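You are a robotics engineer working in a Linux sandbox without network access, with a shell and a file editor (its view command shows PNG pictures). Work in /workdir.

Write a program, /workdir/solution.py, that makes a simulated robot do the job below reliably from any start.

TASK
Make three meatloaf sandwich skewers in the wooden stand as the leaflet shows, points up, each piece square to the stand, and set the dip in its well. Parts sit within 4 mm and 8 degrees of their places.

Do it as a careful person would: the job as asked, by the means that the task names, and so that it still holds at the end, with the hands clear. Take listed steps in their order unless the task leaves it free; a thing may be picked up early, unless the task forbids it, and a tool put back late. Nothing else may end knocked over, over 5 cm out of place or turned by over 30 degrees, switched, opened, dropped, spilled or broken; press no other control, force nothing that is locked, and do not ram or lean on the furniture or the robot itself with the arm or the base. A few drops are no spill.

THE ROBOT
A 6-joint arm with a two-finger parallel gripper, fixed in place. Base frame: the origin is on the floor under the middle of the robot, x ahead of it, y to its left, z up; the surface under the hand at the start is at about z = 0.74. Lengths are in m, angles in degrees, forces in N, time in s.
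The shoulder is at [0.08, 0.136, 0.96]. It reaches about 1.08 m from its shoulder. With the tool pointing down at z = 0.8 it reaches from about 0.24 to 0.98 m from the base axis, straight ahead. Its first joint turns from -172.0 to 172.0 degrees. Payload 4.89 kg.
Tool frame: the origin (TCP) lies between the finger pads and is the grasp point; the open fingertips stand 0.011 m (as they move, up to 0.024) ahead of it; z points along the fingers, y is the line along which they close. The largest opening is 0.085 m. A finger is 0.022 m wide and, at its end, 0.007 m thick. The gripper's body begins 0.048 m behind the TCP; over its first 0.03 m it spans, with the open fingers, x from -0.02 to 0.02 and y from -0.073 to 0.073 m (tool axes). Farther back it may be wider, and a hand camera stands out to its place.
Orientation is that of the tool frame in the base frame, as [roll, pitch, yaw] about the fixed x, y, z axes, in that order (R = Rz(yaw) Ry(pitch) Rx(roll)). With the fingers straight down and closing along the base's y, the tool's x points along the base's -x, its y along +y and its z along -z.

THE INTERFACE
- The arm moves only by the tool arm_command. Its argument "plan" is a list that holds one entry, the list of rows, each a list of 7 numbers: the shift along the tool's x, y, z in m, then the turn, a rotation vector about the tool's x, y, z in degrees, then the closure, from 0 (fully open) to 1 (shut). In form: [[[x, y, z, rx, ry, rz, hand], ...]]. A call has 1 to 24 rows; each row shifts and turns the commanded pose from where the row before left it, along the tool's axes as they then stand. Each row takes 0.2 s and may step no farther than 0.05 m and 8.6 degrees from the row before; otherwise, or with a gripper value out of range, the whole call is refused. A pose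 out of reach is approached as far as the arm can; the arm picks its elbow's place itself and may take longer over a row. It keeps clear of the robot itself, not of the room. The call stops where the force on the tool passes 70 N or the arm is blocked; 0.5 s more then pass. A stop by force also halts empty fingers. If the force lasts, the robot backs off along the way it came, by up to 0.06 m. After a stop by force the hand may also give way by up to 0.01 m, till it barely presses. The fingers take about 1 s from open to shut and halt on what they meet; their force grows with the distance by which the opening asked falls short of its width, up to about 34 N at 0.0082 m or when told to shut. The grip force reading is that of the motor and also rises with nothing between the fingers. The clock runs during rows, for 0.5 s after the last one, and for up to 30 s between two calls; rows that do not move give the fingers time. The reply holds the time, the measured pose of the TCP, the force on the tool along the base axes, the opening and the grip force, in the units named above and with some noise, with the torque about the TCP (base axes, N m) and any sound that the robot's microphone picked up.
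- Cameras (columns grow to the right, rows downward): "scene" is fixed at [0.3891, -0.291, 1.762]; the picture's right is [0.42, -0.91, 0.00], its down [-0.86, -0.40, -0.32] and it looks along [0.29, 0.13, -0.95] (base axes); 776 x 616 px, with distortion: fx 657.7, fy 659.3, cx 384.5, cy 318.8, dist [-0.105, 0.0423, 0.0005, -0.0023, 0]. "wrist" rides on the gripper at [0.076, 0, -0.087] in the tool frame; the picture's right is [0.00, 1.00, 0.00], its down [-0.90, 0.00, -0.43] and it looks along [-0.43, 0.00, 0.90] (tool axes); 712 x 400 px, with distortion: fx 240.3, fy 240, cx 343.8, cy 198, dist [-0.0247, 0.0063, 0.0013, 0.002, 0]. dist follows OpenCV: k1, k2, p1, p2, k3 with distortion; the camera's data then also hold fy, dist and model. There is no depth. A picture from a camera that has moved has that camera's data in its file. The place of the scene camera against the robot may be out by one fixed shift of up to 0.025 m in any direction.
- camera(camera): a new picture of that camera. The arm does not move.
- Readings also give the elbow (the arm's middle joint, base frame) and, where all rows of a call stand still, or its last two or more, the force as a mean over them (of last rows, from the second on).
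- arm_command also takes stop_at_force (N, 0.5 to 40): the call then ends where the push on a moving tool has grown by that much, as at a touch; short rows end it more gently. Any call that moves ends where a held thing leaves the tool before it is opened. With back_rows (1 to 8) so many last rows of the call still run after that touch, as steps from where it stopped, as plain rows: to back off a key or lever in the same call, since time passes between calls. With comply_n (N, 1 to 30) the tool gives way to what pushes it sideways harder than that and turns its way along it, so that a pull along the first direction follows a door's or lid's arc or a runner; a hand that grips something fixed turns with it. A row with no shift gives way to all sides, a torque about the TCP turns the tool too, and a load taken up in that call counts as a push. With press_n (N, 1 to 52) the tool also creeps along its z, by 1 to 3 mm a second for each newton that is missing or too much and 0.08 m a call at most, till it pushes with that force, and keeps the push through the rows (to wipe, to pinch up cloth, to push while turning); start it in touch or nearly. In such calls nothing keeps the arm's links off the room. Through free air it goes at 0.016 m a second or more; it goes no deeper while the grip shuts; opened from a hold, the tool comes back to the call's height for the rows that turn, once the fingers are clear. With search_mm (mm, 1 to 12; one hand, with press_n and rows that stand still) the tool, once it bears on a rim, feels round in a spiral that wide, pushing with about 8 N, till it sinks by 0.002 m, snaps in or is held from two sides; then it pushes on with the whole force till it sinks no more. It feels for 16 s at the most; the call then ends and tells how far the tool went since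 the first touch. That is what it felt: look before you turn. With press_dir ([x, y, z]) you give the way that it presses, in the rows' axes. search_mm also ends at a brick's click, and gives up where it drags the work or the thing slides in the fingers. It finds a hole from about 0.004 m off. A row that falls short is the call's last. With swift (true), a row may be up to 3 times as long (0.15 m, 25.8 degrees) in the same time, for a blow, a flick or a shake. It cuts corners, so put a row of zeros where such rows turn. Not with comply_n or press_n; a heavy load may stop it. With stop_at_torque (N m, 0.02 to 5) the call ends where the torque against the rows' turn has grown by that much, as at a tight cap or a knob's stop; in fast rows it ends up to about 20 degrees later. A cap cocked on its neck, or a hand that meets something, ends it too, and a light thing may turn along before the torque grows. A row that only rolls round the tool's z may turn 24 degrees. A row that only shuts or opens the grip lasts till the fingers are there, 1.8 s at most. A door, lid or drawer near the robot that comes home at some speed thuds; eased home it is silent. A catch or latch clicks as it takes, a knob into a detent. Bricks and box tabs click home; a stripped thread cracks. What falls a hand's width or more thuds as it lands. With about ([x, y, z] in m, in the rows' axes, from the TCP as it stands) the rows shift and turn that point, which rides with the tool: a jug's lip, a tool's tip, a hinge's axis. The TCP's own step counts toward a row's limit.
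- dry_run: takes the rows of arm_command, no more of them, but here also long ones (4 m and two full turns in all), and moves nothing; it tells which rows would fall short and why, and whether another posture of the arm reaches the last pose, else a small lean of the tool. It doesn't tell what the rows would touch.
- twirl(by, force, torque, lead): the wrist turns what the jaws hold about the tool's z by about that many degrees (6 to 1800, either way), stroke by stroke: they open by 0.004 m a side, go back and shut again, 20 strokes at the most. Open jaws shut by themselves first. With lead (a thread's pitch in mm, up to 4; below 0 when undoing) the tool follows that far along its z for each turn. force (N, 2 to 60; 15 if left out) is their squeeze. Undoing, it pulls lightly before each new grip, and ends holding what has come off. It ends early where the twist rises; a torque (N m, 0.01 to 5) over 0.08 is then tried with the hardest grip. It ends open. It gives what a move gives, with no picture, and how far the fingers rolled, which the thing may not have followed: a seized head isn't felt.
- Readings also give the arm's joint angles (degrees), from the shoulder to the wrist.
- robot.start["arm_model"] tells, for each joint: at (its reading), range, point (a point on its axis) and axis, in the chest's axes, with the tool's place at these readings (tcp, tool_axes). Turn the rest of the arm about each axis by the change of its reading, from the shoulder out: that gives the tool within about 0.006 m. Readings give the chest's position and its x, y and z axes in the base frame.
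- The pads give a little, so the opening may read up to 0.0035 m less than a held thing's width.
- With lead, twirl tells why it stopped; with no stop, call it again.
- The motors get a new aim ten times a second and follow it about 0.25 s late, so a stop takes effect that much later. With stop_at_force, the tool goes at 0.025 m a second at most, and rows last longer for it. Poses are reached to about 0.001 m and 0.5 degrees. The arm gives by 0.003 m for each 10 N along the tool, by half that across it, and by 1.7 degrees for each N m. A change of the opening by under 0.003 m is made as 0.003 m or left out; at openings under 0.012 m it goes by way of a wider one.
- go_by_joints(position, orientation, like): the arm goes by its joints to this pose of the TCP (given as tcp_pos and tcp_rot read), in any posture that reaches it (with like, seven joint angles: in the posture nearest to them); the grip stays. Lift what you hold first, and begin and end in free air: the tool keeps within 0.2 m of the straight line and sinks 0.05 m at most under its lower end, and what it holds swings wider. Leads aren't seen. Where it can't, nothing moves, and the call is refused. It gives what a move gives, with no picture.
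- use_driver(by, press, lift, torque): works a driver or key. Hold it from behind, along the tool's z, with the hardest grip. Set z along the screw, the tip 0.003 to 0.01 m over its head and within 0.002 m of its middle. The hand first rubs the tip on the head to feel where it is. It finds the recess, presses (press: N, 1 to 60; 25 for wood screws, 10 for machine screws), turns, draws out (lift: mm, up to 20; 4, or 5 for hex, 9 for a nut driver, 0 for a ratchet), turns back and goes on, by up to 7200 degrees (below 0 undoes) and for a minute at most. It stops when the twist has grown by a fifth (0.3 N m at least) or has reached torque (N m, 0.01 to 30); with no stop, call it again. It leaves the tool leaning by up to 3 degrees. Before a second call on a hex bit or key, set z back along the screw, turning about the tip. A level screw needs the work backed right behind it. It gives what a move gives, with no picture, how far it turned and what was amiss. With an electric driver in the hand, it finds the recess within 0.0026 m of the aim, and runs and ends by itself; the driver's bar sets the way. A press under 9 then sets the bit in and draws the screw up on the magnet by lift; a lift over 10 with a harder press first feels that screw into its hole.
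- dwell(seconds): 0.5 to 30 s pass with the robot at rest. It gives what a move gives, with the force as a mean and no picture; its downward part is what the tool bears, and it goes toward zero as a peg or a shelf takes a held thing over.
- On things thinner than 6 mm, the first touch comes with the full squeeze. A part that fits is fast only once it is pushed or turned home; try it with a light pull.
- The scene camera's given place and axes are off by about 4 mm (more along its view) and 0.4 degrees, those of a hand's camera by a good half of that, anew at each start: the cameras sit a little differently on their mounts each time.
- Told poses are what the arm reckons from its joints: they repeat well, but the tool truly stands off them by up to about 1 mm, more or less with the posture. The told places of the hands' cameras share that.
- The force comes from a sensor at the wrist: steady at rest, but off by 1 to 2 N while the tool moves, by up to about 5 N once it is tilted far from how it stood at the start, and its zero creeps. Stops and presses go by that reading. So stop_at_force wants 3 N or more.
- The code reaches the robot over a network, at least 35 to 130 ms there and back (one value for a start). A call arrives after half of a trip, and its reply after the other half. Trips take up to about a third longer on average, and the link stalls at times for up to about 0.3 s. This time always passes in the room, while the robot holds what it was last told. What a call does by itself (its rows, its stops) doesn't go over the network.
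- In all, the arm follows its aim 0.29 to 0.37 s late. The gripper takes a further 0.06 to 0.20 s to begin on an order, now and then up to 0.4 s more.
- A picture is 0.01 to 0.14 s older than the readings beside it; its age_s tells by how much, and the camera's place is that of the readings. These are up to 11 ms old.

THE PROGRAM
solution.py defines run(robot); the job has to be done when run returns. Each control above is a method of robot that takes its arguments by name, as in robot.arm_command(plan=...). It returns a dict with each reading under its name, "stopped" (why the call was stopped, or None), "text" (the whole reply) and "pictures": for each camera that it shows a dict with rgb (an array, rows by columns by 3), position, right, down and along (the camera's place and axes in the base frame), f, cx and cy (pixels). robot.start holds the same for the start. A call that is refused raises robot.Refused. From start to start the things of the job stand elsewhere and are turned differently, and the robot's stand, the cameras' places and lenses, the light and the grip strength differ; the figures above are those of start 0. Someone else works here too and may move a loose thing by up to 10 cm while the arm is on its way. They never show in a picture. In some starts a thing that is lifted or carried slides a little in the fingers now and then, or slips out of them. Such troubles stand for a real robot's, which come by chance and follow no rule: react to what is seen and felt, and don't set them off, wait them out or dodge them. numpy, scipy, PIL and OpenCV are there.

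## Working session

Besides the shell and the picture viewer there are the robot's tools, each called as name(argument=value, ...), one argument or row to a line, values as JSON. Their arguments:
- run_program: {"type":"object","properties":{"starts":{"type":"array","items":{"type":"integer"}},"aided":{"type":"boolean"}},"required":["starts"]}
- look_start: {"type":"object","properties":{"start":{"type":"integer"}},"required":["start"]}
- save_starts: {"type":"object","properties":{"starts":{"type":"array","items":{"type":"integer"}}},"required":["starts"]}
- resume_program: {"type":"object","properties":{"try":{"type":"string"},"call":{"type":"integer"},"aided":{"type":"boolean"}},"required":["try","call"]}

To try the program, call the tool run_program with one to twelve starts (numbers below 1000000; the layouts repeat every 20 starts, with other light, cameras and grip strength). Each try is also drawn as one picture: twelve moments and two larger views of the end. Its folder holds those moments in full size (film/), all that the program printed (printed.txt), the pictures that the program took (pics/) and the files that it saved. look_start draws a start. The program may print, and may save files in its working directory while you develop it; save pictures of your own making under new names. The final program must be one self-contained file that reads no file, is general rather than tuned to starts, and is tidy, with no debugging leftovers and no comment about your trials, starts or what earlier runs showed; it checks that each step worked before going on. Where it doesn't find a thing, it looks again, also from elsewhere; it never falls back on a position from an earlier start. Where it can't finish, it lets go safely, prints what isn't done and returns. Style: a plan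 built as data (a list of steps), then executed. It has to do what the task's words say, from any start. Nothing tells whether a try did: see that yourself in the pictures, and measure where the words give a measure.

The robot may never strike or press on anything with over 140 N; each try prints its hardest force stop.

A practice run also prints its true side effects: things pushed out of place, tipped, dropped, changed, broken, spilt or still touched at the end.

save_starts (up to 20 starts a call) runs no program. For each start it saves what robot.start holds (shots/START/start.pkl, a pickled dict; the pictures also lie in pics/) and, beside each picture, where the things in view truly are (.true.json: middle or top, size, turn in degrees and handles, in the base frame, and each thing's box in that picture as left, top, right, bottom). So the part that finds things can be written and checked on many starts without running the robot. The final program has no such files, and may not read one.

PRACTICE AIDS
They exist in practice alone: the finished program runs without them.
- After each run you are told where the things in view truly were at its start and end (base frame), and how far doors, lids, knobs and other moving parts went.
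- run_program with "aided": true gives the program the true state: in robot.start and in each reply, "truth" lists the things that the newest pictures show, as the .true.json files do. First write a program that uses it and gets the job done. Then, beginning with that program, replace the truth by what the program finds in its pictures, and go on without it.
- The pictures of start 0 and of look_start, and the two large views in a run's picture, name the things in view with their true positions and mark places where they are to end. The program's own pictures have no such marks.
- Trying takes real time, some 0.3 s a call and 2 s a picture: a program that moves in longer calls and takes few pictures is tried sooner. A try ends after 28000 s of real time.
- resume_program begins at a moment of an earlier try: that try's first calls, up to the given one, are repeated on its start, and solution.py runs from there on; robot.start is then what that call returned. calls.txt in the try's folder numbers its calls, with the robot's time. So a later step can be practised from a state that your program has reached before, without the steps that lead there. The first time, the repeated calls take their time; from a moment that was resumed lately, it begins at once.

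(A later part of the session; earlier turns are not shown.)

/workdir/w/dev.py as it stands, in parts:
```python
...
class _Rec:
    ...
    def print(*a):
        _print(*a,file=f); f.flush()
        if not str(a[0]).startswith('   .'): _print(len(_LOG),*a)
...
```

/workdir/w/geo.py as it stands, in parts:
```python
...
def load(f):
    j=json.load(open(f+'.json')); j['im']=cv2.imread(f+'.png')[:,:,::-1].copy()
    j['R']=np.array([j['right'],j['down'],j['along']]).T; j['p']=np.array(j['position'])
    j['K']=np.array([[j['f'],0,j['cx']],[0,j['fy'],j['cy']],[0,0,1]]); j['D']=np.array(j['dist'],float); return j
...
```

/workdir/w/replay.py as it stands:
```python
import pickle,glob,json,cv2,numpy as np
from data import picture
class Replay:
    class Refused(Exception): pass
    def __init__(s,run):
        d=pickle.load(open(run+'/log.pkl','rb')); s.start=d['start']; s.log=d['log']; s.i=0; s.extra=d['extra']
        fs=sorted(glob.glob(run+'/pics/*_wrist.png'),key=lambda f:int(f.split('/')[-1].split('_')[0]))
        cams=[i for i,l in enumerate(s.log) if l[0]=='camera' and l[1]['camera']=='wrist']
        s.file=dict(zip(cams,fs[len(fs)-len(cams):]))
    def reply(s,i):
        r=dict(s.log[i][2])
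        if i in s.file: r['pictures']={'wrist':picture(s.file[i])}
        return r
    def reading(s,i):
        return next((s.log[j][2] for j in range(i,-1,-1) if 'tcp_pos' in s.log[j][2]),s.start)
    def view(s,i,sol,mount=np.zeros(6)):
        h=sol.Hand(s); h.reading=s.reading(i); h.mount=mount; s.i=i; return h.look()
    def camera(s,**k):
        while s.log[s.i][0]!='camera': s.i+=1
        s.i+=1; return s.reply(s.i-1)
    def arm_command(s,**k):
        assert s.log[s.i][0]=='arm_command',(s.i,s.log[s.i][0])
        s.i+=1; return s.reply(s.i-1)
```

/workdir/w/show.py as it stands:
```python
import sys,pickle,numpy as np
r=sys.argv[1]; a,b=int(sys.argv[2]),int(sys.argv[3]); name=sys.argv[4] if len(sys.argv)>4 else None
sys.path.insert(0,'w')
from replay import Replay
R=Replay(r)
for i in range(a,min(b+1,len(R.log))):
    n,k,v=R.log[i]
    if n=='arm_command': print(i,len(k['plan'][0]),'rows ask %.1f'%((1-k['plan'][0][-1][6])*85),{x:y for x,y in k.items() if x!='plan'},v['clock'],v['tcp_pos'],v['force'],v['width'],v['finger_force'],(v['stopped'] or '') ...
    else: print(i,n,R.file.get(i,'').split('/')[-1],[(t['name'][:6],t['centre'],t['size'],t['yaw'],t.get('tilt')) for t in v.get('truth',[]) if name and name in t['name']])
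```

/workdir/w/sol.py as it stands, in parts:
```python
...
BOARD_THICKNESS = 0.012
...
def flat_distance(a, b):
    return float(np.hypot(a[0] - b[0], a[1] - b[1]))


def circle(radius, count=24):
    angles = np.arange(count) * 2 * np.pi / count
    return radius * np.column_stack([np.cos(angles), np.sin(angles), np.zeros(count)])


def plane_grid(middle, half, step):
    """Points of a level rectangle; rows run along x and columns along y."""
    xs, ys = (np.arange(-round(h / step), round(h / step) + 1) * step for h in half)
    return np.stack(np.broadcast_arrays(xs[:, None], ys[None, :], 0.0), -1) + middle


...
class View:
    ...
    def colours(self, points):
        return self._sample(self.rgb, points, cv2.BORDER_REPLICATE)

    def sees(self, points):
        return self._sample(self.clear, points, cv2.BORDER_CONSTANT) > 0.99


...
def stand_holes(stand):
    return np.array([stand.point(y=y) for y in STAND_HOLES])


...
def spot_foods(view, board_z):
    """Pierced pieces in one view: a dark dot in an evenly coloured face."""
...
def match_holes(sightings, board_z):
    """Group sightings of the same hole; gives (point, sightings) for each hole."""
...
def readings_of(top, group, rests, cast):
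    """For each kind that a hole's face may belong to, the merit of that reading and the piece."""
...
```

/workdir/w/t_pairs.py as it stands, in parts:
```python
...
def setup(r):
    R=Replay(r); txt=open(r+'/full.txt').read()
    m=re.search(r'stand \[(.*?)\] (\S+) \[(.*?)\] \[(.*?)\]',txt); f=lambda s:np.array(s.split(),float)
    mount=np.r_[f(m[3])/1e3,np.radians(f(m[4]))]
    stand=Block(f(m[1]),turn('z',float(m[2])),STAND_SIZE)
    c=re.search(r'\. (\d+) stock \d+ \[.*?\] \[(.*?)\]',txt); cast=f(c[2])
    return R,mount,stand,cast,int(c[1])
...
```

```bash
cd /workdir && python3 w/show.py runs/018_start52 343 364 | cut -c1-170; sed -n 1,12p runs/018_start52/full.txt | cut -c1-200; grep -n "look_everywhere\|stock" runs/018_*/full.txt; cat w/t_pairs.py
```

```text
343 camera 385_wrist.png []
344 4 rows ask 42.3 {} 469.7 [0.7071, -0.2416, 0.9054] [-0.7, -0.3, 0.2] 0.0429 0.1  {}
345 6 rows ask 42.3 {} 471.6 [0.6271, -0.2213, 0.906] [0.0, -0.5, 1.0] 0.0429 0.0  {}
346 camera 388_wrist.png []
347 3 rows ask 42.3 {} 473.2 [0.6222, -0.1367, 0.9057] [-0.1, -0.2, 0.4] 0.0429 0.0  {}
348 camera 390_wrist.png []
349 3 rows ask 42.3 {} 474.7 [0.6263, -0.0515, 0.9053] [-0.5, -0.5, 0.8] 0.0429 0.2  {}
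350 camera 392_wrist.png []
351 18 rows ask 42.3 {} 479.4 [0.8217, 0.4328, 0.9041] [-0.5, -0.3, 0.7] 0.0429 0.0  {}
352 camera 394_wrist.png []
353 24 rows ask 42.3 {} 485.1 [0.8152, 0.462, 0.9051] [-0.1, -0.7, 0.3] 0.0429 0.0  {}
354 11 rows ask 42.3 {} 488.1 [0.8127, 0.4749, 0.905] [0.0, -0.1, 0.8] 0.0429 0.0  {}
355 camera 397_wrist.png []
356 2 rows ask 42.3 {} 489.8 [0.8169, 0.4673, 0.9051] [-0.3, 0.6, 0.6] 0.0429 0.1  {}
357 camera 400_wrist.png []
358 9 rows ask 42.3 {} 492.5 [0.8481, 0.39, 0.9053] [-0.4, 0.3, 0.3] 0.0429 0.0  {}
359 camera 402_wrist.png []
360 9 rows ask 42.3 {} 495.1 [0.8711, 0.2807, 0.9053] [-0.2, -0.2, 0.4] 0.0429 0.0  {}
361 camera 404_wrist.png []
362 5 rows ask 42.3 {} 498.1 [0.8523, 0.2742, 1.0539] [0.3, -0.2, 0.1] 0.0429 0.0  {}
363 18 rows ask 42.3 {} 502.4 [0.5506, 0.2258, 1.0554] [0.0, 0.3, 0.2] 0.0429 0.1  {}
364 camera 407_wrist.png []
   . 0 STEP find the stand 0.0
   . 21 stand [ 0.6107 -0.1045  0.7754] 0.03412921942893846 [ 1.8982 -2.1486 -3.5548] [0.047  0.0957 0.0225]
   . 21 STEP find the rack and the parts 25.7
   . 38 rack score 0.539128550640725 [np.float64(0.42808274286908554)]
   . 38 stock 14 [] [ 0.0584 -0.0202] [ 0.101   0.0295 -0.004 ]
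   . 38 STEP stand skewer 1 in its hole 47.0
   . 45 fit_stand [0.625  0.125  0.0937] 0.72
   . 45 shaft [-0.8  0. ] [ 0.1719 -1.547 ] [0.4784 0.3974 0.5123] [0.481  0.4015 0.5149]
   . 51 grip skewer 0.0 0.0044 34.1 [-0.5, -0.1, 0.1]
   . 56 hole [-0.0893  0.1339  0.    ]
   . 59 sunk (0.0, 0.0) [ 0.0813 -0.1252  3.3005] [  0.1813   0.1748 -19.3995] [-0.5, -0.3, 0.5]
   . 68 fit_stand [0.     0.3125 0.0375] 0.71
runs/018_start42/full.txt:5:   . 38 stock 14 [] [-0.0287  0.021 ] [ 0.1005  0.029  -0.004 ]
runs/018_start42/full.txt:59:   . 233 look_everywhere 12 []
runs/018_start42/full.txt:134:   . 452 look_everywhere 8 []
runs/018_start44/full.txt:5:   . 38 stock 14 [] [-0.0005 -0.037 ] [ 0.1025  0.028  -0.004 ]
runs/018_start48/full.txt:5:   . 38 stock 14 [] [-0.0515  0.0315] [ 0.1005  0.0295 -0.004 ]
runs/018_start48/full.txt:205:   . 641 look_everywhere 2 []
runs/018_start49/full.txt:5:   . 38 stock 14 [] [-0.0002 -0.0285] [ 0.1005  0.0295 -0.004 ]
runs/018_start52/full.txt:5:   . 38 stock 14 [] [ 0.0584 -0.0202] [ 0.101   0.0295 -0.004 ]
runs/018_start52/full.txt:109:   . 379 look_everywhere 9 []
runs/018_start58/full.txt:5:   . 38 stock 14 [] [-0.0238  0.0048] [ 0.1005  0.0295 -0.004 ]
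import sys,numpy as np,cv2,re,glob,pickle,os
sys.path.insert(0,'w')
import sol; from sol import *
from replay import Replay
from multiprocessing import Pool
np.set_printoptions(precision=2,suppress=True,linewidth=200)
def setup(r):
    R=Replay(r); txt=open(r+'/full.txt').read()
    m=re.search(r'stand \[(.*?)\] (\S+) \[(.*?)\] \[(.*?)\]',txt); f=lambda s:np.array(s.split(),float)
    mount=np.r_[f(m[3])/1e3,np.radians(f(m[4]))]
    stand=Block(f(m[1]),turn('z',float(m[2])),STAND_SIZE)
    c=re.search(r'\. (\d+) stock \d+ \[.*?\] \[(.*?)\]',txt); cast=f(c[2])
    return R,mount,stand,cast,int(c[1])
def work(r):
    R,mount,stand,cast,n0=setup(r)
    board=Block(stand.point(z=-.024),np.eye(3),np.array([.3,.7,.012]))
    cams=[i for i in sorted(R.file)]
    sets=[[i for i in cams if n0-17<i<n0]]
    for a,b in zip(cams,cams[1:]):
        pa,pb=(np.array(R.reading(i)['tcp_pos']) for i in (a,b))
        if a>n0 and b-a==2 and abs(pa[2]-.905)<.004 and abs(pb[2]-.905)<.004 and np.linalg.norm(pa-pb)>.12 and R.reading(a)['finger_force']<1: sets.append([a,b])
    out=[]; n=0
    for S in sets:
        views=[R.view(i,sol,mount) for i in S]
        def covered(point,m=0):
            return len(S)>2 or len([v for v in views if v.sees(point+circle(0.016+m,8)).all() and flat_distance(v.position,point)<1.05*(v.position[2]-point[2])-m])>1
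        T={tuple(t['centre']):t for i in S for t in R.log[i][2].get('truth',[]) if t['name'].split()[-1] in('square','slice')}.values()
        holes=stand_holes(stand)
        T=[t for t in T if min(flat_distance(t['centre'],h) for h in holes)>.008]
        C=[t for t in T if covered(np.array(t['centre'])+[0,0,t['size'][2]/2],.003)]
        exp=[k for k in FOODS for t in (C if '-c' in sys.argv else []) if k.name in t['name']] if '-c' in sys.argv or len(S)==2 else []
        if '-c' not in sys.argv: exp=[k for k in FOODS for _ in range(k.count if len(S)>2 else 6)]
        F=find_foods(views,board,stand,cast,lambda p:covered(p) and min(flat_distance(p,h) for h in holes)>.008,exp)
        n+=len(C)
        for t in C:
            if not any(flat_distance(f.middle,t['centre'])<.006 for f in F): out.append((r[-11:],S[:2],'MISSED',t['name'],t['centre'],t.get('tilt')))
        for f in F:
            t=min(T,key=lambda t:flat_distance(t['centre'],f.middle),default=None)
            al={k.name:round(v[0],2) for k,v in f.all.items()}
            if t is None or flat_distance(f.middle,t['centre'])>.006: out.append((r[-11:],S[:2],'FALSE',f.kind.name,f.top*1e3,f.colour,al))
            elif f.kind.name not in t['name']: out.append((r[-11:],S[:2],'WRONG',f.kind.name,t['name'],f.colour,al))
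            elif abs(f.tilt-(t.get('tilt') or 0))>5 or np.abs(f.middle-t['centre']).max()>.003 or (not f.is_round and abs(wrap(f.yaw-t['yaw'],90))>5): out.append((r[-11:],S[:2],'POSE',f.kind.name,(f.middle-t['centre'])*1e3,round(f.tilt),t.get('tilt'),round(wrap(f.yaw-t['yaw'],90)),al))
            elif len(al)>1 and np.ptp(sorted(al.values())[-2:])<.08: out.append((r[-11:],S[:2],'close',f.kind.name,f.colour,al))
    return n,out
if __name__=='__main__':
    rs=[r for r in sorted(glob.glob(sys.argv[1])) if os.path.exists(r+'/full.txt') and 'stock' in open(r+'/full.txt').read()]
    N=0
    for n,out in Pool(2).imap(work,rs):
        N+=n
        for o in out: print(*o)
    print('pieces',N)
```

```bash
cd /workdir && python3 w/t_pairs.py 'runs/018*' | cut -c1-250; python3 - <<'E'
import cv2,numpy as np
ims=[cv2.imread('runs/018_start52/pics/%d_wrist.png'%i) for i in (394,397,400,404)]
cv2.imwrite('w/v.png',np.vstack([np.hstack(ims[:2]),np.hstack(ims[2:])]))
E
```

```text
018_start42 [23, 25] FALSE meatloaf [844.85 283.07 793.53] [222.76 196.34 175.89] {'meatloaf': 0.49}
018_start42 [178, 180] MISSED toast square [0.636, 0.148, 0.758] 24
018_start44 [23, 25] FALSE toast [795.14 433.72 794.24] [226.94 194.31 146.13] {'toast': 0.46}
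018_start48 [23, 25] FALSE meatloaf [849.71 289.97 788.62] [153.57 130.43 100.67] {'meatloaf': 0.48}
018_start49 [23, 25] FALSE meatloaf [896.53 386.16 793.36] [174.25 142.98 104.76] {'toast': 0.39, 'meatloaf': 0.44}
018_start49 [558, 560] FALSE meatloaf [645.92 -16.16 778.93] [82.21 58.93 40.4 ] {'meatloaf': 0.27}
018_start52 [23, 25] FALSE meatloaf [852.18 397.36 780.25] [183.62 142.6  111.41] {'meatloaf': 0.5}
018_start58 [23, 25] FALSE meatloaf [944.61 284.68 794.76] [184.3  164.   137.57] {'meatloaf': 0.47}
pieces 242
```

View /workdir/w/v.png

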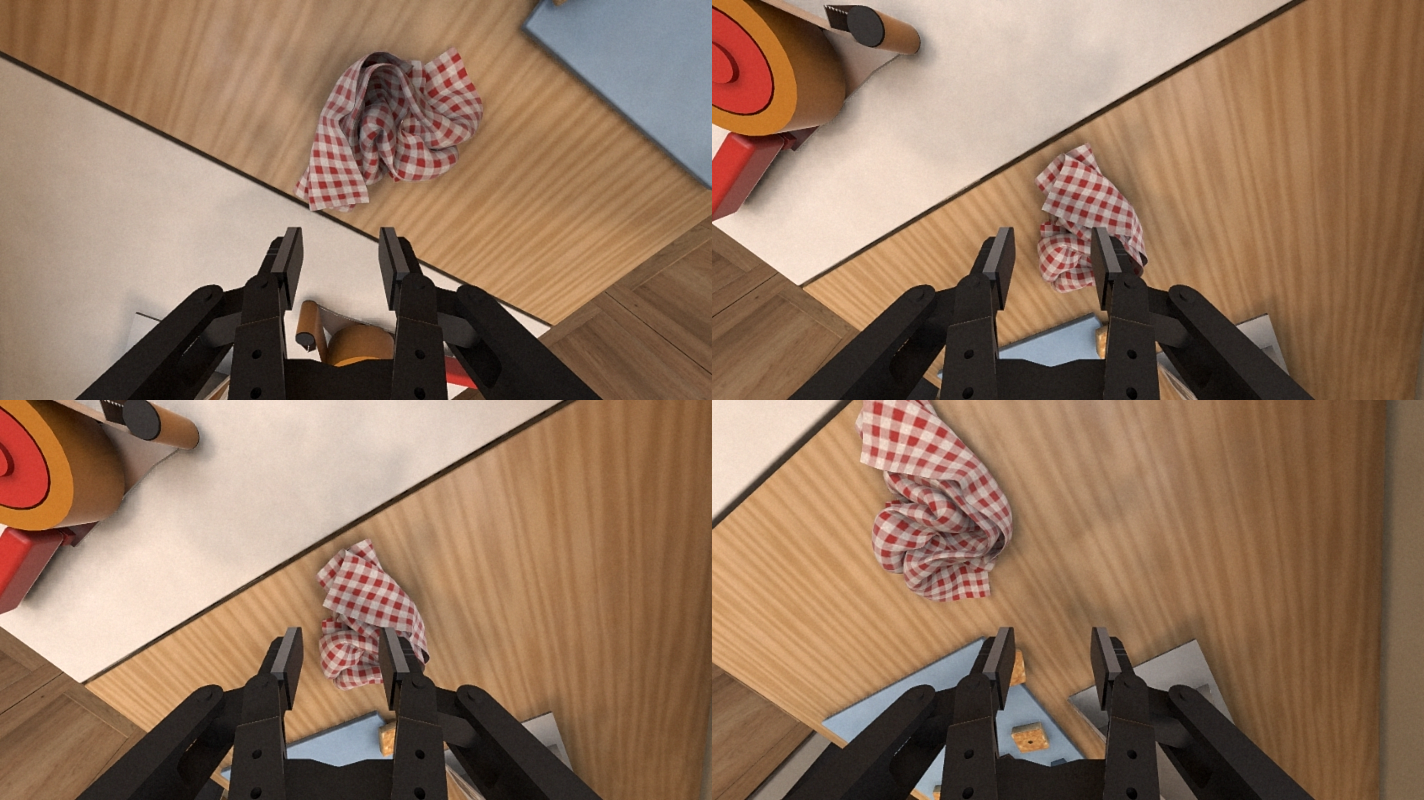

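```bash
cd /workdir && cat > w/t_false.py <<'E'
import sys,numpy as np,glob,os,pickle
sys.path.insert(0,'w')
import sol; from sol import *
from t_pairs import setup
from multiprocessing import Pool
def work(r):
    R,mount,stand,cast,n0=setup(r)
    board_z=stand.top[2]-.024
    rests = board_z, board_z - BOARD_THICKNESS, stand.top[2]
    cams=sorted(R.file)
    S=[i for i in cams if n0-17<i<n0]
    views=[R.view(i,sol,mount) for i in S]
    T={tuple(t['centre']):t for i in S for t in R.log[i][2].get('truth',[]) if t['name'].split()[-1] in('square','slice')}.values()
    out=[]
    if not T: return out
    for top,group in match_holes([s for v in views for s in spot_foods(v,board_z)],board_z):
        t=min(T,key=lambda t:flat_distance(t['centre'],top)); ok=flat_distance(t['centre'],top)<.008
        rd=readings_of(top,group,rests,cast)
        able=sum(bool(v.sees(top+circle(.016,8)).all() and flat_distance(v.position,top)<1.1*(v.position[2]-top[2])) for v in views)
        k=max(rd,key=lambda k:rd[k][0],default=None)
        out.append(dict(r=r[-11:],ok=ok,name=t['name'] if ok else '',top=top,n=len(group),able=able,un=[s.uneven for s in group],mo=[s.mottle for s in group],kind=k and k.name,merit=k and rd[k][0],tilt=k and rd[k][1].tilt,h=top[2]-board_z,
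            patches=[s.view.colours(plane_grid(top,(.03,.03),.001)) for s in group]))
    return out
if __name__=='__main__':
    rs=[r for g in sys.argv[1:] for r in sorted(glob.glob(g)) if os.path.exists(r+'/full.txt') and 'stock' in open(r+'/full.txt').read()]
    A=[o for out in Pool(2).imap(work,rs) for o in out]
    pickle.dump(A,open('w/false.pkl','wb'))
E
python3 w/t_false.py 'runs/015*' 'runs/017*' 'runs/018*'; python3 - <<'E'
import pickle,numpy as np,cv2
np.set_printoptions(precision=3,suppress=True,linewidth=200)
A=pickle.load(open('/workdir/w/false.pkl','rb'))
ok=[a for a in A if a['ok']]
print(len(ok))
for nm in ('toast','meatloaf','cheese','tomato','cucumber'):
    B=[a for a in ok if nm in a['name']]
    f=lambda v:np.percentile(v,[0,10,50,90,100])
    print(nm,'min un',f([min(a['un']) for a in B]),'med un',f([np.median(a['un']) for a in B]),'med mo',f([np.median(a['mo']) for a in B]),'merit',f([a['merit'] or 0 for a in B]),'n/able',f([a['n']/max(a['able'],1) for a in B]))
ims=[]
for a in A:
    if not a['ok'] and a['kind']:
        print(a['r'],a['top'],a['n'],a['able'],np.array(a['un']),np.array(a['mo']),a['kind'],round(a['merit'],2),round(a['tilt']),round(a['h'],3)); ims.append(np.vstack(a['patches'][:2]))
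cv2.imwrite('/workdir/w/v.png',cv2.resize(np.hstack(ims[:12])[...,::-1].astype(np.uint8),None,fx=2,fy=2))
E
```

```text
191
toast min un [-0.157 -0.116 -0.079 -0.042 -0.035] med un [-0.138 -0.109 -0.069 -0.023 -0.014] med mo [0.025 0.028 0.034 0.041 0.045] merit [0.47  0.512 0.612 0.652 0.674] n/able [1.    1.    1.    1.5   1.667]
meatloaf min un [-0.059 -0.048 -0.022 -0.008 -0.001] med un [-0.038 -0.033 -0.004  0.004  0.012] med mo [0.031 0.035 0.042 0.05  0.066] merit [0.581 0.661 0.715 0.756 0.773] n/able [1.    1.    1.    1.5   1.667]
cheese min un [-0.815 -0.564 -0.444 -0.216 -0.195] med un [-0.469 -0.436 -0.282 -0.116 -0.069] med mo [0.003 0.004 0.006 0.009 0.01 ] merit [0.518 0.623 0.661 0.678 0.692] n/able [1.    1.    1.1   1.667 2.   ]
tomato min un [-0.33  -0.322 -0.261 -0.22  -0.213] med un [-0.288 -0.28  -0.211 -0.185 -0.137] med mo [0.051 0.053 0.065 0.071 0.073] merit [0.667 0.679 0.71  0.74  0.778] n/able [1.  1.  1.  1.5 1.6]
cucumber min un [-0.08  -0.039 -0.031 -0.016 -0.014] med un [-0.04  -0.034 -0.022  0.012  0.015] med mo [0.002 0.002 0.009 0.011 0.016] merit [0.66  0.674 0.712 0.736 0.751] n/able [1.  1.  1.  1.5 1.5]
015_start41 [0.66  0.007 0.776] 8 6 [-0.019  0.002  0.004  0.003 -0.023 -0.019  0.006  0.01 ] [0.018 0.016 0.01  0.011 0.018 0.017 0.016 0.015] meatloaf 0.13 32 0.024
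015_start41 [ 0.66  -0.065  0.776] 8 8 [-0.069 -0.007  0.006  0.    -0.005 -0.001  0.017 -0.03 ] [0.027 0.02  0.013 0.015 0.021 0.017 0.011 0.025] meatloaf 0.12 48 0.024
015_start41 [ 0.66  -0.137  0.776] 8 8 [-0.036 -0.009  0.011  0.    -0.01  -0.     0.019 -0.012] [0.027 0.023 0.014 0.013 0.018 0.015 0.017 0.024] meatloaf 0.11 37 0.024
015_start41 [0.838 0.333 0.747] 3 3 [0.097 0.076 0.104] [0.166 0.164 0.195] meatloaf 0.55 23 -0.005
015_start41 [0.843 0.437 0.763] 3 1 [0.198 0.186 0.18 ] [0.195 0.158 0.177] meatloaf 0.6 44 0.011
015_start41 [0.783 0.347 0.75 ] 2 4 [0.138 0.092] [0.161 0.154] meatloaf 0.55 38 -0.002
015_start41 [0.801 0.132 0.75 ] 2 5 [0.278 0.326] [0.039 0.058] toast 0.33 31 -0.002
015_start41 [0.818 0.37  0.78 ] 2 2 [0.199 0.097] [0.169 0.171] meatloaf 0.69 37 0.028
015_start41 [0.847 0.342 0.753] 2 3 [0.05  0.096] [0.206 0.209] meatloaf 0.59 37 0.001
015_start41 [0.902 0.397 0.781] 2 0 [0.111 0.112] [0.063 0.108] meatloaf 0.52 42 0.029
015_start41 [0.917 0.34  0.747] 2 3 [0.115 0.12 ] [0.129 0.151] meatloaf 0.4 27 -0.005
015_start41 [0.866 0.331 0.753] 2 3 [0.109 0.138] [0.18  0.218] meatloaf 0.49 40 0.001
015_start42 [ 0.609 -0.094  0.776] 8 6 [0.01  0.041 0.027 0.013 0.008 0.014 0.009 0.03 ] [0.021 0.01  0.01  0.016 0.019 0.017 0.014 0.015] meatloaf 0.2 69 0.024
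015_start42 [ 0.609 -0.166  0.775] 8 8 [-0.025  0.025  0.034  0.016 -0.009  0.015  0.028 -0.001] [0.026 0.019 0.011 0.017 0.024 0.017 0.012 0.022] meatloaf 0.12 46 0.024
015_start42 [ 0.609 -0.238  0.775] 8 8 [-0.012  0.023  0.041  0.031  0.01   0.018  0.043  0.003] [0.025 0.021 0.014 0.017 0.019 0.019 0.013 0.022] meatloaf 0.13 36 0.024
015_start42 [0.733 0.247 0.749] 2 4 [0.115 0.103] [0.121 0.082] meatloaf 0.52 36 -0.003
015_start42 [ 0.49  -0.309  0.752] 2 3 [0.341 0.292] [0.07  0.048] meatloaf 0.38 54 0.001
015_start42 [0.847 0.286 0.79 ] 2 0 [0.145 0.115] [0.053 0.056] meatloaf 0.46 39 0.038
015_start42 [0.79  0.332 0.767] 2 1 [0.181 0.209] [0.127 0.192] meatloaf 0.56 30 0.016
015_start42 [0.865 0.239 0.749] 2 3 [0.095 0.123] [0.144 0.165] meatloaf 0.37 31 -0.003
015_start42 [0.823 0.252 0.79 ] 2 2 [0.105 0.156] [0.125 0.146] meatloaf 0.48 0 0.038
015_start43 [ 0.611 -0.043  0.776] 8 6 [-0.001  0.031  0.021  0.006 -0.001 -0.002  0.017  0.028] [0.022 0.012 0.01  0.016 0.019 0.016 0.015 0.021] meatloaf 0.12 40 0.024
015_start43 [ 0.611 -0.115  0.776] 8 8 [-0.032  0.018  0.029  0.009 -0.003  0.011  0.036 -0.003] [0.028 0.019 0.011 0.02  0.023 0.022 0.017 0.024] meatloaf 0.14 49 0.024
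015_start43 [ 0.611 -0.187  0.775] 8 8 [-0.012  0.011  0.034  0.021  0.005  0.019  0.051  0.001] [0.024 0.019 0.014 0.013 0.022 0.02  0.016 0.022] meatloaf 0.11 39 0.024
015_start43 [0.788 0.283 0.749] 4 3 [0.093 0.07  0.105 0.118] [0.139 0.16  0.172 0.161] meatloaf 0.54 26 -0.003
015_start43 [0.846 0.335 0.795] 3 0 [0.143 0.124 0.104] [0.063 0.068 0.057] toast 0.46 44 0.043
015_start43 [0.811 0.278 0.762] 3 3 [0.121 0.11  0.173] [0.163 0.176 0.204] meatloaf 0.46 44 0.01
015_start43 [0.735 0.299 0.75 ] 2 3 [0.131 0.138] [0.137 0.081] meatloaf 0.58 47 -0.002
015_start43 [0.767 0.317 0.784] 2 2 [0.106 0.103] [0.132 0.145] meatloaf 0.66 41 0.032
015_start43 [0.792 0.384 0.768] 2 1 [0.167 0.202] [0.145 0.183] meatloaf 0.57 37 0.016
015_start43 [0.833 0.338 0.79 ] 2 1 [0.181 0.25 ] [0.178 0.255] meatloaf 0.68 32 0.038
015_start43 [0.815 0.33  0.792] 2 1 [0.146 0.289] [0.227 0.235] meatloaf 0.57 0 0.04
015_start43 [0.806 0.371 0.778] 2 1 [0.117 0.13 ] [0.199 0.166] meatloaf 0.68 40 0.027
015_start45 [0.61  0.058 0.775] 8 6 [-0.026  0.002 -0.022 -0.053 -0.063 -0.035  0.013  0.014] [0.028 0.026 0.022 0.021 0.024 0.024 0.017 0.019] meatloaf 0.14 39 0.023
015_start45 [ 0.61  -0.015  0.775] 8 8 [-0.067 -0.009 -0.012 -0.069 -0.091 -0.009  0.019 -0.018] [0.035 0.025 0.023 0.032 0.029 0.023 0.021 0.025] meatloaf 0.14 43 0.023
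015_start45 [ 0.61  -0.087  0.775] 8 8 [-0.046 -0.019  0.011 -0.032 -0.035  0.001  0.035 -0.008] [0.03  0.028 0.028 0.02  0.024 0.024 0.017 0.028] meatloaf 0.15 37 0.023
015_start45 [0.837 0.131 0.825] 4 1 [0.    0.011 0.006 0.004] [0.03  0.043 0.042 0.05 ] meatloaf 0.27 52 0.072
015_start45 [0.788 0.384 0.747] 3 3 [0.068 0.06  0.101] [0.139 0.166 0.183] meatloaf 0.56 24 -0.005
015_start45 [0.792 0.487 0.764] 3 1 [0.19  0.119 0.135] [0.175 0.14  0.164] meatloaf 0.58 42 0.012
015_start45 [0.741 0.374 0.759] 2 4 [0.12  0.113] [0.173 0.12 ] meatloaf 0.58 48 0.007
015_start45 [0.767 0.419 0.782] 2 2 [0.077 0.097] [0.165 0.163] meatloaf 0.62 38 0.03
015_start45 [0.851 0.447 0.782] 2 0 [0.123 0.113] [0.083 0.077] meatloaf 0.49 41 0.03
015_start45 [0.794 0.369 0.806] 2 3 [0.078 0.203] [0.129 0.212] meatloaf 0.53 41 0.054
015_start45 [0.832 0.44  0.788] 2 1 [0.163 0.219] [0.186 0.277] meatloaf 0.61 35 0.036
015_start45 [0.804 0.472 0.779] 2 1 [0.161 0.118] [0.211 0.171] meatloaf 0.65 47 0.026
015_start46 [ 0.66  -0.093  0.775] 8 6 [0.012 0.028 0.027 0.018 0.008 0.01  0.01  0.024] [0.021 0.012 0.013 0.017 0.02  0.017 0.021 0.018] meatloaf 0.14 33 0.024
015_start46 [ 0.66  -0.166  0.776] 8 8 [-0.034  0.021  0.033  0.022  0.016  0.032  0.03  -0.006] [0.026 0.019 0.014 0.018 0.02  0.017 0.015 0.026] meatloaf 0.12 44 0.024
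015_start46 [ 0.66  -0.238  0.776] 8 8 [-0.012  0.016  0.037  0.029  0.019  0.011  0.038 -0.001] [0.024 0.026 0.017 0.015 0.021 0.02  0.016 0.021] meatloaf 0.11 38 0.024
015_start46 [0.787 0.25  0.746] 3 4 [0.151 0.121 0.155] [0.155 0.109 0.173] meatloaf 0.51 39 -0.006
015_start46 [ 0.738 -0.342  0.755] 3 6 [0.344 0.323 0.287] [0.071 0.097 0.07 ] meatloaf 0.46 50 0.003
015_start46 [0.898 0.287 0.791] 3 0 [0.1   0.106 0.119] [0.048 0.08  0.054] meatloaf 0.49 39 0.039
015_start46 [0.859 0.225 0.764] 3 3 [0.145 0.11  0.163] [0.216 0.202 0.251] meatloaf 0.43 43 0.012
015_start46 [ 0.78  -0.11   0.788] 2 4 [0.245 0.266] [0.053 0.076] toast 0.38 56 0.036
015_start46 [0.82  0.271 0.778] 2 2 [0.209 0.118] [0.153 0.157] meatloaf 0.65 37 0.026
015_start46 [0.854 0.32  0.778] 2 1 [0.126 0.124] [0.212 0.203] meatloaf 0.67 40 0.026
015_start46 [0.827 0.187 0.763] 2 3 [0.263 0.206] [0.15  0.056] meatloaf 0.37 43 0.011
015_start46 [0.666 0.533 0.744] 2 2 [0.309 0.254] [0.061 0.062] meatloaf 0.65 50 -0.008
015_start55 [ 0.611 -0.042  0.776] 8 6 [ 0.002  0.015  0.019  0.013 -0.004  0.002  0.012  0.026] [0.026 0.019 0.014 0.012 0.023 0.022 0.019 0.022] meatloaf 0.14 32 0.024
015_start55 [ 0.611 -0.114  0.776] 8 8 [-0.035  0.012  0.021  0.019 -0.024  0.024  0.02  -0.006] [0.027 0.027 0.015 0.015 0.034 0.019 0.023 0.034] meatloaf 0.02 4 0.024
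015_start55 [ 0.611 -0.186  0.776] 7 8 [ 0.009  0.022  0.019  0.001  0.016  0.038 -0.01 ] [0.028 0.017 0.016 0.027 0.025 0.017 0.03 ] meatloaf 0.14 42 0.024
015_start55 [0.768 0.315 0.787] 3 2 [0.153 0.118 0.108] [0.144 0.139 0.171] meatloaf 0.6 38 0.035
015_start55 [0.736 0.299 0.75 ] 2 4 [0.135 0.076] [0.114 0.093] meatloaf 0.49 47 -0.002
015_start55 [0.79  0.284 0.747] 2 3 [0.07  0.095] [0.128 0.166] meatloaf 0.59 20 -0.005
015_start55 [0.789 0.27  0.784] 2 3 [0.101 0.073] [0.142 0.153] meatloaf 0.49 39 0.032
015_start55 [0.792 0.383 0.769] 2 1 [0.156 0.177] [0.124 0.198] meatloaf 0.54 30 0.017
015_start55 [0.815 0.331 0.793] 2 1 [0.111 0.249] [0.19  0.212] meatloaf 0.53 0 0.041
015_start55 [0.805 0.369 0.781] 2 1 [0.147 0.15 ] [0.167 0.163] meatloaf 0.63 40 0.029
017_start41 [0.66  0.007 0.776] 8 6 [-0.023 -0.003  0.006 -0.    -0.021 -0.014  0.008  0.016] [0.019 0.016 0.009 0.011 0.018 0.015 0.015 0.015] meatloaf 0.12 36 0.024
017_start41 [ 0.66  -0.065  0.776] 8 8 [-0.07  -0.008  0.007  0.011 -0.016  0.004  0.025 -0.021] [0.027 0.019 0.013 0.012 0.02  0.015 0.012 0.023] meatloaf 0.12 48 0.024
017_start41 [ 0.66  -0.137  0.776] 8 8 [-0.037 -0.013  0.02   0.002 -0.013  0.003  0.021 -0.024] [0.024 0.022 0.014 0.014 0.018 0.015 0.017 0.022] meatloaf 0.11 36 0.024
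017_start41 [0.837 0.333 0.748] 3 3 [0.103 0.106 0.14 ] [0.154 0.198 0.229] meatloaf 0.53 26 -0.004
017_start41 [0.817 0.365 0.784] 3 2 [0.165 0.102 0.146] [0.203 0.175 0.225] meatloaf 0.59 46 0.033
017_start41 [0.844 0.368 0.781] 3 2 [0.135 0.246 0.11 ] [0.164 0.243 0.22 ] meatloaf 0.57 46 0.029
017_start41 [0.784 0.348 0.749] 2 4 [0.127 0.087] [0.145 0.113] meatloaf 0.52 37 -0.002
017_start41 [0.802 0.133 0.748] 2 5 [0.279 0.347] [0.037 0.062] toast 0.38 47 -0.004
017_start41 [0.838 0.318 0.783] 2 3 [0.081 0.094] [0.158 0.209] meatloaf 0.55 36 0.031
017_start41 [ 0.755 -0.369  0.764] 2 4 [0.304 0.313] [0.077 0.074] meatloaf 0.37 48 0.012
017_start41 [0.801 0.284 0.784] 2 4 [0.151 0.291] [0.062 0.219] meatloaf 0.42 41 0.032
017_start41 [0.895 0.383 0.793] 2 0 [0.109 0.124] [0.074 0.086] meatloaf 0.49 41 0.042
017_start41 [0.843 0.438 0.758] 2 1 [0.197 0.144] [0.15  0.187] meatloaf 0.53 19 0.006
017_start41 [0.902 0.337 0.774] 2 3 [0.091 0.092] [0.145 0.149] meatloaf 0.44 36 0.022
017_start42 [ 0.609 -0.094  0.776] 8 6 [0.019 0.04  0.033 0.016 0.009 0.013 0.009 0.029] [0.021 0.009 0.01  0.014 0.019 0.014 0.015 0.015] meatloaf 0.21 67 0.024
017_start42 [ 0.609 -0.166  0.776] 8 8 [-0.028  0.026  0.031  0.037  0.002  0.014  0.027  0.001] [0.023 0.018 0.011 0.014 0.021 0.016 0.012 0.02 ] meatloaf 0.12 44 0.024
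017_start42 [ 0.609 -0.238  0.775] 7 8 [0.019 0.034 0.027 0.008 0.02  0.044 0.007] [0.02  0.015 0.014 0.02  0.016 0.013 0.023] meatloaf 0.13 35 0.024
017_start42 [0.735 0.25  0.746] 3 4 [0.124 0.096 0.117] [0.107 0.076 0.149] meatloaf 0.48 37 -0.006
017_start42 [0.791 0.335 0.764] 3 1 [0.134 0.159 0.148] [0.11  0.116 0.132] meatloaf 0.59 45 0.012
017_start42 [0.847 0.287 0.792] 3 0 [0.108 0.144 0.115] [0.056 0.052 0.053] meatloaf 0.46 48 0.04
017_start42 [0.786 0.217 0.783] 2 3 [0.103 0.095] [0.156 0.189] meatloaf 0.49 41 0.032
017_start42 [0.861 0.237 0.755] 2 3 [0.105 0.107] [0.138 0.163] meatloaf 0.37 36 0.003
017_start47 [0.71  0.057 0.776] 8 6 [-0.001  0.038  0.028 -0.013 -0.018 -0.008  0.026  0.025] [0.019 0.015 0.014 0.018 0.018 0.019 0.02  0.013] meatloaf 0.15 41 0.024
017_start47 [ 0.71  -0.014  0.776] 8 8 [-0.037  0.006  0.018 -0.021 -0.043  0.004  0.039  0.006] [0.025 0.021 0.015 0.023 0.027 0.019 0.012 0.019] meatloaf 0.14 40 0.024
017_start47 [ 0.71  -0.086  0.776] 8 8 [-0.014  0.013  0.041  0.007 -0.004  0.02   0.047 -0.007] [0.024 0.025 0.019 0.021 0.021 0.013 0.015 0.023] meatloaf 0.14 35 0.024
017_start47 [0.892 0.486 0.765] 3 1 [0.139 0.162 0.156] [0.171 0.136 0.165] meatloaf 0.56 42 0.013
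017_start47 [0.834 0.399 0.75 ] 2 4 [0.128 0.092] [0.145 0.098] meatloaf 0.55 36 -0.002
017_start47 [0.839 0.373 0.762] 2 4 [0.151 0.117] [0.162 0.139] meatloaf 0.54 38 0.01
017_start47 [ 0.722 -0.429  0.751] 2 4 [0.261 0.289] [0.069 0.055] toast 0.44 43 -0.001
017_start47 [0.868 0.422 0.78 ] 2 2 [0.106 0.129] [0.159 0.172] meatloaf 0.61 38 0.028
017_start47 [0.932 0.438 0.79 ] 2 1 [0.149 0.218] [0.169 0.268] meatloaf 0.59 31 0.038
017_start47 [0.904 0.47  0.78 ] 2 1 [0.13  0.177] [0.188 0.173] meatloaf 0.66 40 0.028
017_start50 [ 0.609 -0.094  0.775] 8 6 [-0.007  0.019  0.024  0.014 -0.004  0.004  0.013  0.02 ] [0.026 0.019 0.012 0.017 0.028 0.026 0.02  0.02 ] meatloaf 0.15 48 0.024
017_start50 [ 0.609 -0.238  0.775] 7 8 [ 0.012  0.029  0.024 -0.001  0.022  0.052 -0.003] [0.027 0.019 0.016 0.023 0.023 0.023 0.031] meatloaf 0.14 35 0.024
017_start50 [ 0.609 -0.166  0.775] 7 8 [ 0.005  0.023  0.017 -0.018  0.024  0.032  0.004] [0.027 0.016 0.017 0.023 0.026 0.018 0.034] meatloaf 0.15 40 0.024
017_start50 [0.791 0.336 0.76 ] 3 1 [0.151 0.168 0.147] [0.123 0.128 0.163] meatloaf 0.57 40 0.009
017_start50 [0.766 0.268 0.78 ] 2 2 [0.122 0.162] [0.167 0.14 ] meatloaf 0.63 39 0.029
017_start50 [0.868 0.239 0.746] 2 3 [0.098 0.09 ] [0.116 0.111] meatloaf 0.4 34 -0.005
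017_start50 [0.813 0.28  0.79 ] 2 1 [0.123 0.229] [0.191 0.224] meatloaf 0.55 0 0.039
017_start50 [0.822 0.229 0.747] 2 3 [0.094 0.124] [0.143 0.138] meatloaf 0.46 38 -0.005
018_start42 [ 0.609 -0.094  0.775] 8 6 [0.009 0.041 0.028 0.016 0.006 0.014 0.01  0.03 ] [0.021 0.009 0.009 0.012 0.018 0.012 0.014 0.015] meatloaf 0.2 69 0.024
018_start42 [ 0.609 -0.166  0.775] 8 8 [-0.032  0.024  0.033  0.02  -0.005  0.021  0.025 -0.   ] [0.023 0.019 0.01  0.016 0.023 0.014 0.014 0.027] meatloaf 0.12 43 0.024
018_start42 [ 0.609 -0.238  0.775] 8 8 [-0.007  0.015  0.037  0.026  0.012  0.018  0.043  0.007] [0.026 0.021 0.015 0.015 0.02  0.016 0.013 0.022] meatloaf 0.12 49 0.024
018_start42 [0.791 0.336 0.763] 3 1 [0.148 0.183 0.158] [0.14  0.114 0.136] meatloaf 0.57 44 0.012
018_start42 [0.733 0.248 0.748] 2 4 [0.113 0.089] [0.131 0.09 ] meatloaf 0.54 46 -0.003
018_start42 [0.845 0.283 0.794] 2 0 [0.097 0.121] [0.079 0.063] meatloaf 0.49 38 0.042
018_start44 [0.56  0.058 0.775] 8 6 [-0.012  0.022  0.011 -0.01  -0.029 -0.009  0.003  0.004] [0.021 0.011 0.008 0.012 0.017 0.012 0.016 0.018] meatloaf 0.11 37 0.024
018_start44 [ 0.56  -0.014  0.775] 8 8 [-0.071  0.005  0.016  0.008 -0.014  0.011  0.021 -0.031] [0.023 0.019 0.008 0.014 0.02  0.014 0.019 0.025] meatloaf 0.12 48 0.024
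018_start44 [ 0.56  -0.086  0.775] 8 8 [-0.024 -0.006  0.021  0.009  0.     0.016  0.046 -0.017] [0.026 0.021 0.013 0.012 0.015 0.013 0.018 0.024] meatloaf 0.09 48 0.024
018_start44 [0.738 0.385 0.746] 3 3 [0.095 0.083 0.109] [0.153 0.189 0.187] meatloaf 0.55 24 -0.005
018_start44 [0.743 0.488 0.762] 3 1 [0.256 0.185 0.182] [0.132 0.138 0.165] meatloaf 0.61 39 0.011
018_start44 [0.758 0.376 0.765] 3 3 [0.098 0.143 0.111] [0.182 0.206 0.159] meatloaf 0.42 41 0.014
018_start44 [0.684 0.399 0.749] 2 4 [0.133 0.112] [0.157 0.099] meatloaf 0.55 36 -0.003
018_start44 [0.718 0.422 0.779] 2 2 [0.1   0.105] [0.133 0.126] meatloaf 0.65 37 0.028
018_start44 [0.68  0.362 0.746] 2 4 [0.242 0.335] [0.112 0.073] meatloaf 0.4 47 -0.006
018_start44 [0.795 0.434 0.794] 2 0 [0.13  0.117] [0.078 0.075] toast 0.46 38 0.043
018_start44 [0.809 0.387 0.755] 2 3 [0.126 0.095] [0.155 0.155] meatloaf 0.41 40 0.003
018_start44 [0.753 0.469 0.781] 2 1 [0.184 0.129] [0.169 0.165] meatloaf 0.66 35 0.03
018_start48 [ 0.61  -0.093  0.776] 8 6 [0.015 0.022 0.022 0.012 0.008 0.015 0.024 0.043] [0.017 0.016 0.013 0.016 0.019 0.015 0.015 0.014] meatloaf 0.21 67 0.024
018_start48 [ 0.61  -0.165  0.776] 8 8 [-0.018  0.027  0.025  0.01  -0.001  0.021  0.046  0.022] [0.026 0.018 0.013 0.019 0.023 0.014 0.011 0.025] meatloaf 0.11 42 0.024
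018_start48 [ 0.611 -0.237  0.776] 8 8 [0.006 0.028 0.046 0.021 0.016 0.026 0.064 0.017] [0.028 0.023 0.016 0.016 0.022 0.018 0.014 0.024] meatloaf 0.13 39 0.024
018_start48 [0.766 0.266 0.784] 3 2 [0.211 0.114 0.11 ] [0.16  0.186 0.17 ] meatloaf 0.61 38 0.032
018_start48 [0.789 0.233 0.747] 3 3 [0.1   0.067 0.117] [0.174 0.174 0.191] meatloaf 0.56 23 -0.005
018_start48 [0.739 0.222 0.762] 3 4 [0.16  0.174 0.168] [0.177 0.152 0.157] meatloaf 0.57 42 0.01
018_start48 [0.833 0.288 0.787] 3 1 [0.163 0.156 0.255] [0.226 0.186 0.275] meatloaf 0.64 47 0.036
018_start48 [0.734 0.248 0.749] 2 4 [0.149 0.131] [0.167 0.098] meatloaf 0.55 37 -0.002
018_start48 [0.85  0.29  0.789] 2 0 [0.16  0.147] [0.06  0.115] meatloaf 0.48 39 0.037
018_start48 [0.798 0.243 0.752] 2 3 [0.062 0.106] [0.209 0.206] meatloaf 0.6 39 0.0
018_start48 [0.807 0.227 0.763] 2 3 [0.125 0.144] [0.19  0.183] meatloaf 0.54 44 0.011
018_start48 [0.792 0.335 0.765] 2 1 [0.177 0.174] [0.134 0.165] meatloaf 0.57 26 0.014
018_start48 [0.796 0.218 0.8  ] 2 3 [0.115 0.275] [0.13  0.232] meatloaf 0.46 43 0.048
018_start48 [0.851 0.235 0.776] 2 3 [0.135 0.152] [0.151 0.12 ] meatloaf 0.41 38 0.024
018_start49 [0.66  0.007 0.775] 8 6 [ 0.005  0.013  0.006 -0.028 -0.025 -0.009  0.016  0.018] [0.026 0.019 0.017 0.021 0.018 0.027 0.027 0.025] meatloaf 0.13 33 0.024
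018_start49 [ 0.66  -0.137  0.775] 7 8 [ 0.017  0.031  0.001 -0.007  0.033  0.054  0.002] [0.026 0.022 0.024 0.031 0.029 0.021 0.03 ] meatloaf 0.14 35 0.024
018_start49 [ 0.66  -0.065  0.775] 6 8 [ 0.01   0.009 -0.052  0.011  0.033 -0.005] [0.027 0.023 0.031 0.02  0.022 0.03 ] meatloaf 0.13 42 0.024
018_start49 [0.838 0.332 0.748] 4 3 [0.069 0.068 0.088 0.14 ] [0.12  0.128 0.161 0.164] meatloaf 0.51 26 -0.004
018_start49 [0.815 0.365 0.784] 3 2 [0.11  0.091 0.14 ] [0.14  0.12  0.131] meatloaf 0.61 38 0.033
018_start49 [0.897 0.386 0.793] 3 1 [0.12  0.138 0.131] [0.042 0.065 0.063] meatloaf 0.44 49 0.042
018_start49 [0.784 0.347 0.75 ] 2 3 [0.098 0.121] [0.117 0.091] meatloaf 0.44 34 -0.002
018_start49 [ 0.646 -0.308  0.757] 2 6 [0.326 0.316] [0.076 0.057] meatloaf 0.22 45 0.006
018_start49 [0.85  0.379 0.771] 2 1 [0.075 0.286] [0.121 0.205] meatloaf 0.59 41 0.02
018_start49 [0.841 0.434 0.767] 2 1 [0.181 0.169] [0.143 0.137] meatloaf 0.5 30 0.015
018_start49 [0.912 0.338 0.756] 2 3 [0.097 0.089] [0.137 0.108] meatloaf 0.41 36 0.004
018_start49 [0.866 0.328 0.755] 2 3 [0.102 0.167] [0.136 0.17 ] meatloaf 0.45 29 0.003
018_start52 [0.611 0.007 0.775] 8 6 [-0.007  0.019  0.018 -0.016 -0.025 -0.008  0.     0.007] [0.022 0.016 0.016 0.024 0.024 0.017 0.02  0.019] meatloaf 0.15 39 0.024
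018_start52 [ 0.611 -0.065  0.775] 8 8 [-0.061 -0.     0.025 -0.001 -0.035  0.009  0.007 -0.02 ] [0.032 0.024 0.021 0.024 0.028 0.025 0.019 0.023] meatloaf 0.12 38 0.024
018_start52 [ 0.611 -0.137  0.775] 8 8 [-0.041 -0.002  0.036  0.016 -0.02   0.005  0.011 -0.03 ] [0.029 0.021 0.02  0.02  0.021 0.021 0.021 0.025] meatloaf 0.12 41 0.024
018_start52 [0.794 0.438 0.762] 3 1 [0.19  0.207 0.169] [0.173 0.14  0.154] meatloaf 0.56 39 0.01
018_start52 [ 0.439 -0.2    0.754] 2 4 [0.301 0.293] [0.088 0.049] meatloaf 0.3 53 0.003
018_start52 [0.768 0.369 0.781] 2 2 [0.125 0.137] [0.132 0.177] meatloaf 0.61 39 0.029
018_start52 [ 0.555 -0.3    0.756] 2 6 [0.312 0.314] [0.068 0.081] meatloaf 0.49 58 0.005
018_start52 [0.852 0.397 0.78 ] 2 1 [0.113 0.109] [0.066 0.087] meatloaf 0.5 40 0.029
018_start52 [0.806 0.422 0.775] 2 1 [0.174 0.124] [0.191 0.214] meatloaf 0.66 39 0.024
018_start52 [0.821 0.329 0.749] 2 3 [0.073 0.131] [0.18 0.18] meatloaf 0.46 39 -0.002
018_start58 [ 0.71  -0.094  0.775] 8 7 [-0.001  0.016  0.018  0.012  0.003  0.002  0.011  0.023] [0.024 0.021 0.015 0.017 0.019 0.024 0.026 0.028] meatloaf 0.15 40 0.024
018_start58 [ 0.71  -0.166  0.775] 7 8 [ 0.015  0.021  0.021  0.015  0.009  0.031 -0.001] [0.026 0.02  0.017 0.028 0.029 0.021 0.031] meatloaf 0.15 44 0.024
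018_start58 [ 0.71  -0.238  0.775] 7 8 [ 0.007  0.026  0.022  0.016  0.019  0.042 -0.006] [0.028 0.017 0.021 0.025 0.03  0.023 0.033] meatloaf 0.14 36 0.024
018_start58 [0.865 0.265 0.784] 3 2 [0.13  0.118 0.172] [0.139 0.158 0.139] meatloaf 0.64 40 0.033
018_start58 [0.889 0.233 0.745] 3 3 [0.084 0.057 0.109] [0.118 0.117 0.154] meatloaf 0.52 23 -0.006
018_start58 [0.945 0.285 0.795] 2 0 [0.098 0.075] [0.087 0.053] meatloaf 0.47 39 0.044
018_start58 [0.891 0.334 0.764] 2 1 [0.135 0.195] [0.115 0.18 ] meatloaf 0.56 29 0.013
018_start58 [0.964 0.238 0.753] 2 3 [0.09  0.078] [0.145 0.119] meatloaf 0.41 36 0.001
018_start58 [0.914 0.28  0.79 ] 2 1 [0.097 0.286] [0.179 0.217] meatloaf 0.53 0 0.039
018_start58 [0.917 0.231 0.751] 2 3 [0.098 0.139] [0.13  0.158] meatloaf 0.48 29 0.0
```

View /workdir/w/v.png

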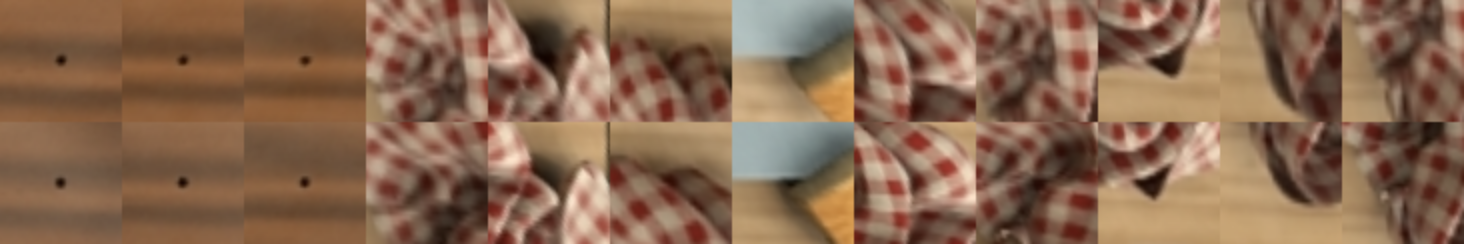

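```bash
cd /workdir && cat > w/t_false.py <<'E'
import sys,numpy as np,glob,os,pickle
sys.path.insert(0,'w')
import sol; from sol import *
from t_pairs import setup
from multiprocessing import Pool
def ringlight(s):
    c=s.view.colours(s.point+np.stack([circle(r,32) for r in (0.009,0.0115,0.014)],1))
    L=np.log(c.max(-1)+8).mean(1)
    return np.percentile(L,90)-np.percentile(L,10)
def work(r):
    R,mount,stand,cast,n0=setup(r)
    board_z=stand.top[2]-.024
    rests = board_z, board_z - BOARD_THICKNESS, stand.top[2]
    cams=sorted(R.file)
    sets=[[i for i in cams if n0-17<i<n0]]
    for a,b in zip(cams,cams[1:]):
        pa,pb=(np.array(R.reading(i)['tcp_pos']) for i in (a,b))
        if a>n0 and b-a==2 and abs(pa[2]-.905)<.004 and abs(pb[2]-.905)<.004 and np.linalg.norm(pa-pb)>.12 and R.reading(a)['finger_force']<1: sets.append([a,b])
    out=[]
    for S in sets:
      views=[R.view(i,sol,mount) for i in S]
      T={tuple(t['centre']):t for i in S for t in R.log[i][2].get('truth',[]) if t['name'].split()[-1] in('square','slice')}.values()
      if not T: continue
      for top,group in match_holes([s for v in views for s in spot_foods(v,board_z)],board_z):
        if min(flat_distance(top,h) for h in stand_holes(stand))<.008: continue
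        t=min(T,key=lambda t:flat_distance(t['centre'],top)); ok=flat_distance(t['centre'],top)<.008
        out.append(dict(r=r[-11:],S=S[:2],close=len(S)==2,ok=ok,name=t['name'] if ok else '',tilt=t.get('tilt') if ok else 0,top=top,n=len(group),un=[s.uneven for s in group],mo=[s.mottle for s in group],li=[ringlight(s) for s in group]))
    return out
if __name__=='__main__':
    rs=[r for g in sys.argv[1:] for r in sorted(glob.glob(g)) if os.path.exists(r+'/full.txt') and 'stock' in open(r+'/full.txt').read()]
    A=[o for out in Pool(2).imap(work,rs) for o in out]
    pickle.dump(A,open('w/false.pkl','wb'))
E
python3 w/t_false.py 'runs/014*' 'runs/015*' 'runs/017*' 'runs/018*'; python3 - <<'E'
import pickle,numpy as np,cv2
np.set_printoptions(precision=3,suppress=True,linewidth=200)
A=pickle.load(open('/workdir/w/false.pkl','rb'))
f=lambda v:np.percentile(v,[0,2,50,98,100])
for ok in (True,False):
  for close in (False,True):
    B=[a for a in A if a['ok']==ok and a['close']==close and np.median(a['mo'])<.1 and min(a['un'])<.15]
    if B: print(ok,close,len(B),'min un',f([min(a['un']) for a in B]),'min li',f([min(a['li']) for a in B]),'med mo',f([np.median(a['mo']) for a in B]))
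for a in A:
    if a['ok'] and (min(a['un'])>.03 or np.median(a['mo'])>.085 or min(a['li'])>.35): print(a['r'],a['S'],a['name'],a['tilt'],np.array(a['un']),np.array(a['mo']),np.array(a['li']))
E
```

```text
True False 191 min un [-0.815 -0.457 -0.068 -0.007 -0.001] min li [0.002 0.003 0.05  0.106 0.117] med mo [0.002 0.003 0.036 0.068 0.073]
True True 655 min un [-0.687 -0.429 -0.072  0.009  0.02 ] min li [0.001 0.003 0.064 0.141 0.228] med mo [0.002 0.005 0.043 0.074 0.083]
False False 67 min un [-0.003  0.001  0.014  0.119  0.147] min li [0.069 0.083 0.303 0.496 0.504] med mo [0.011 0.015 0.054 0.092 0.097]
False True 8 min un [-0.071 -0.07   0.015  0.142  0.146] min li [0.101 0.104 0.178 0.883 0.903] med mo [0.016 0.022 0.063 0.088 0.089]
```

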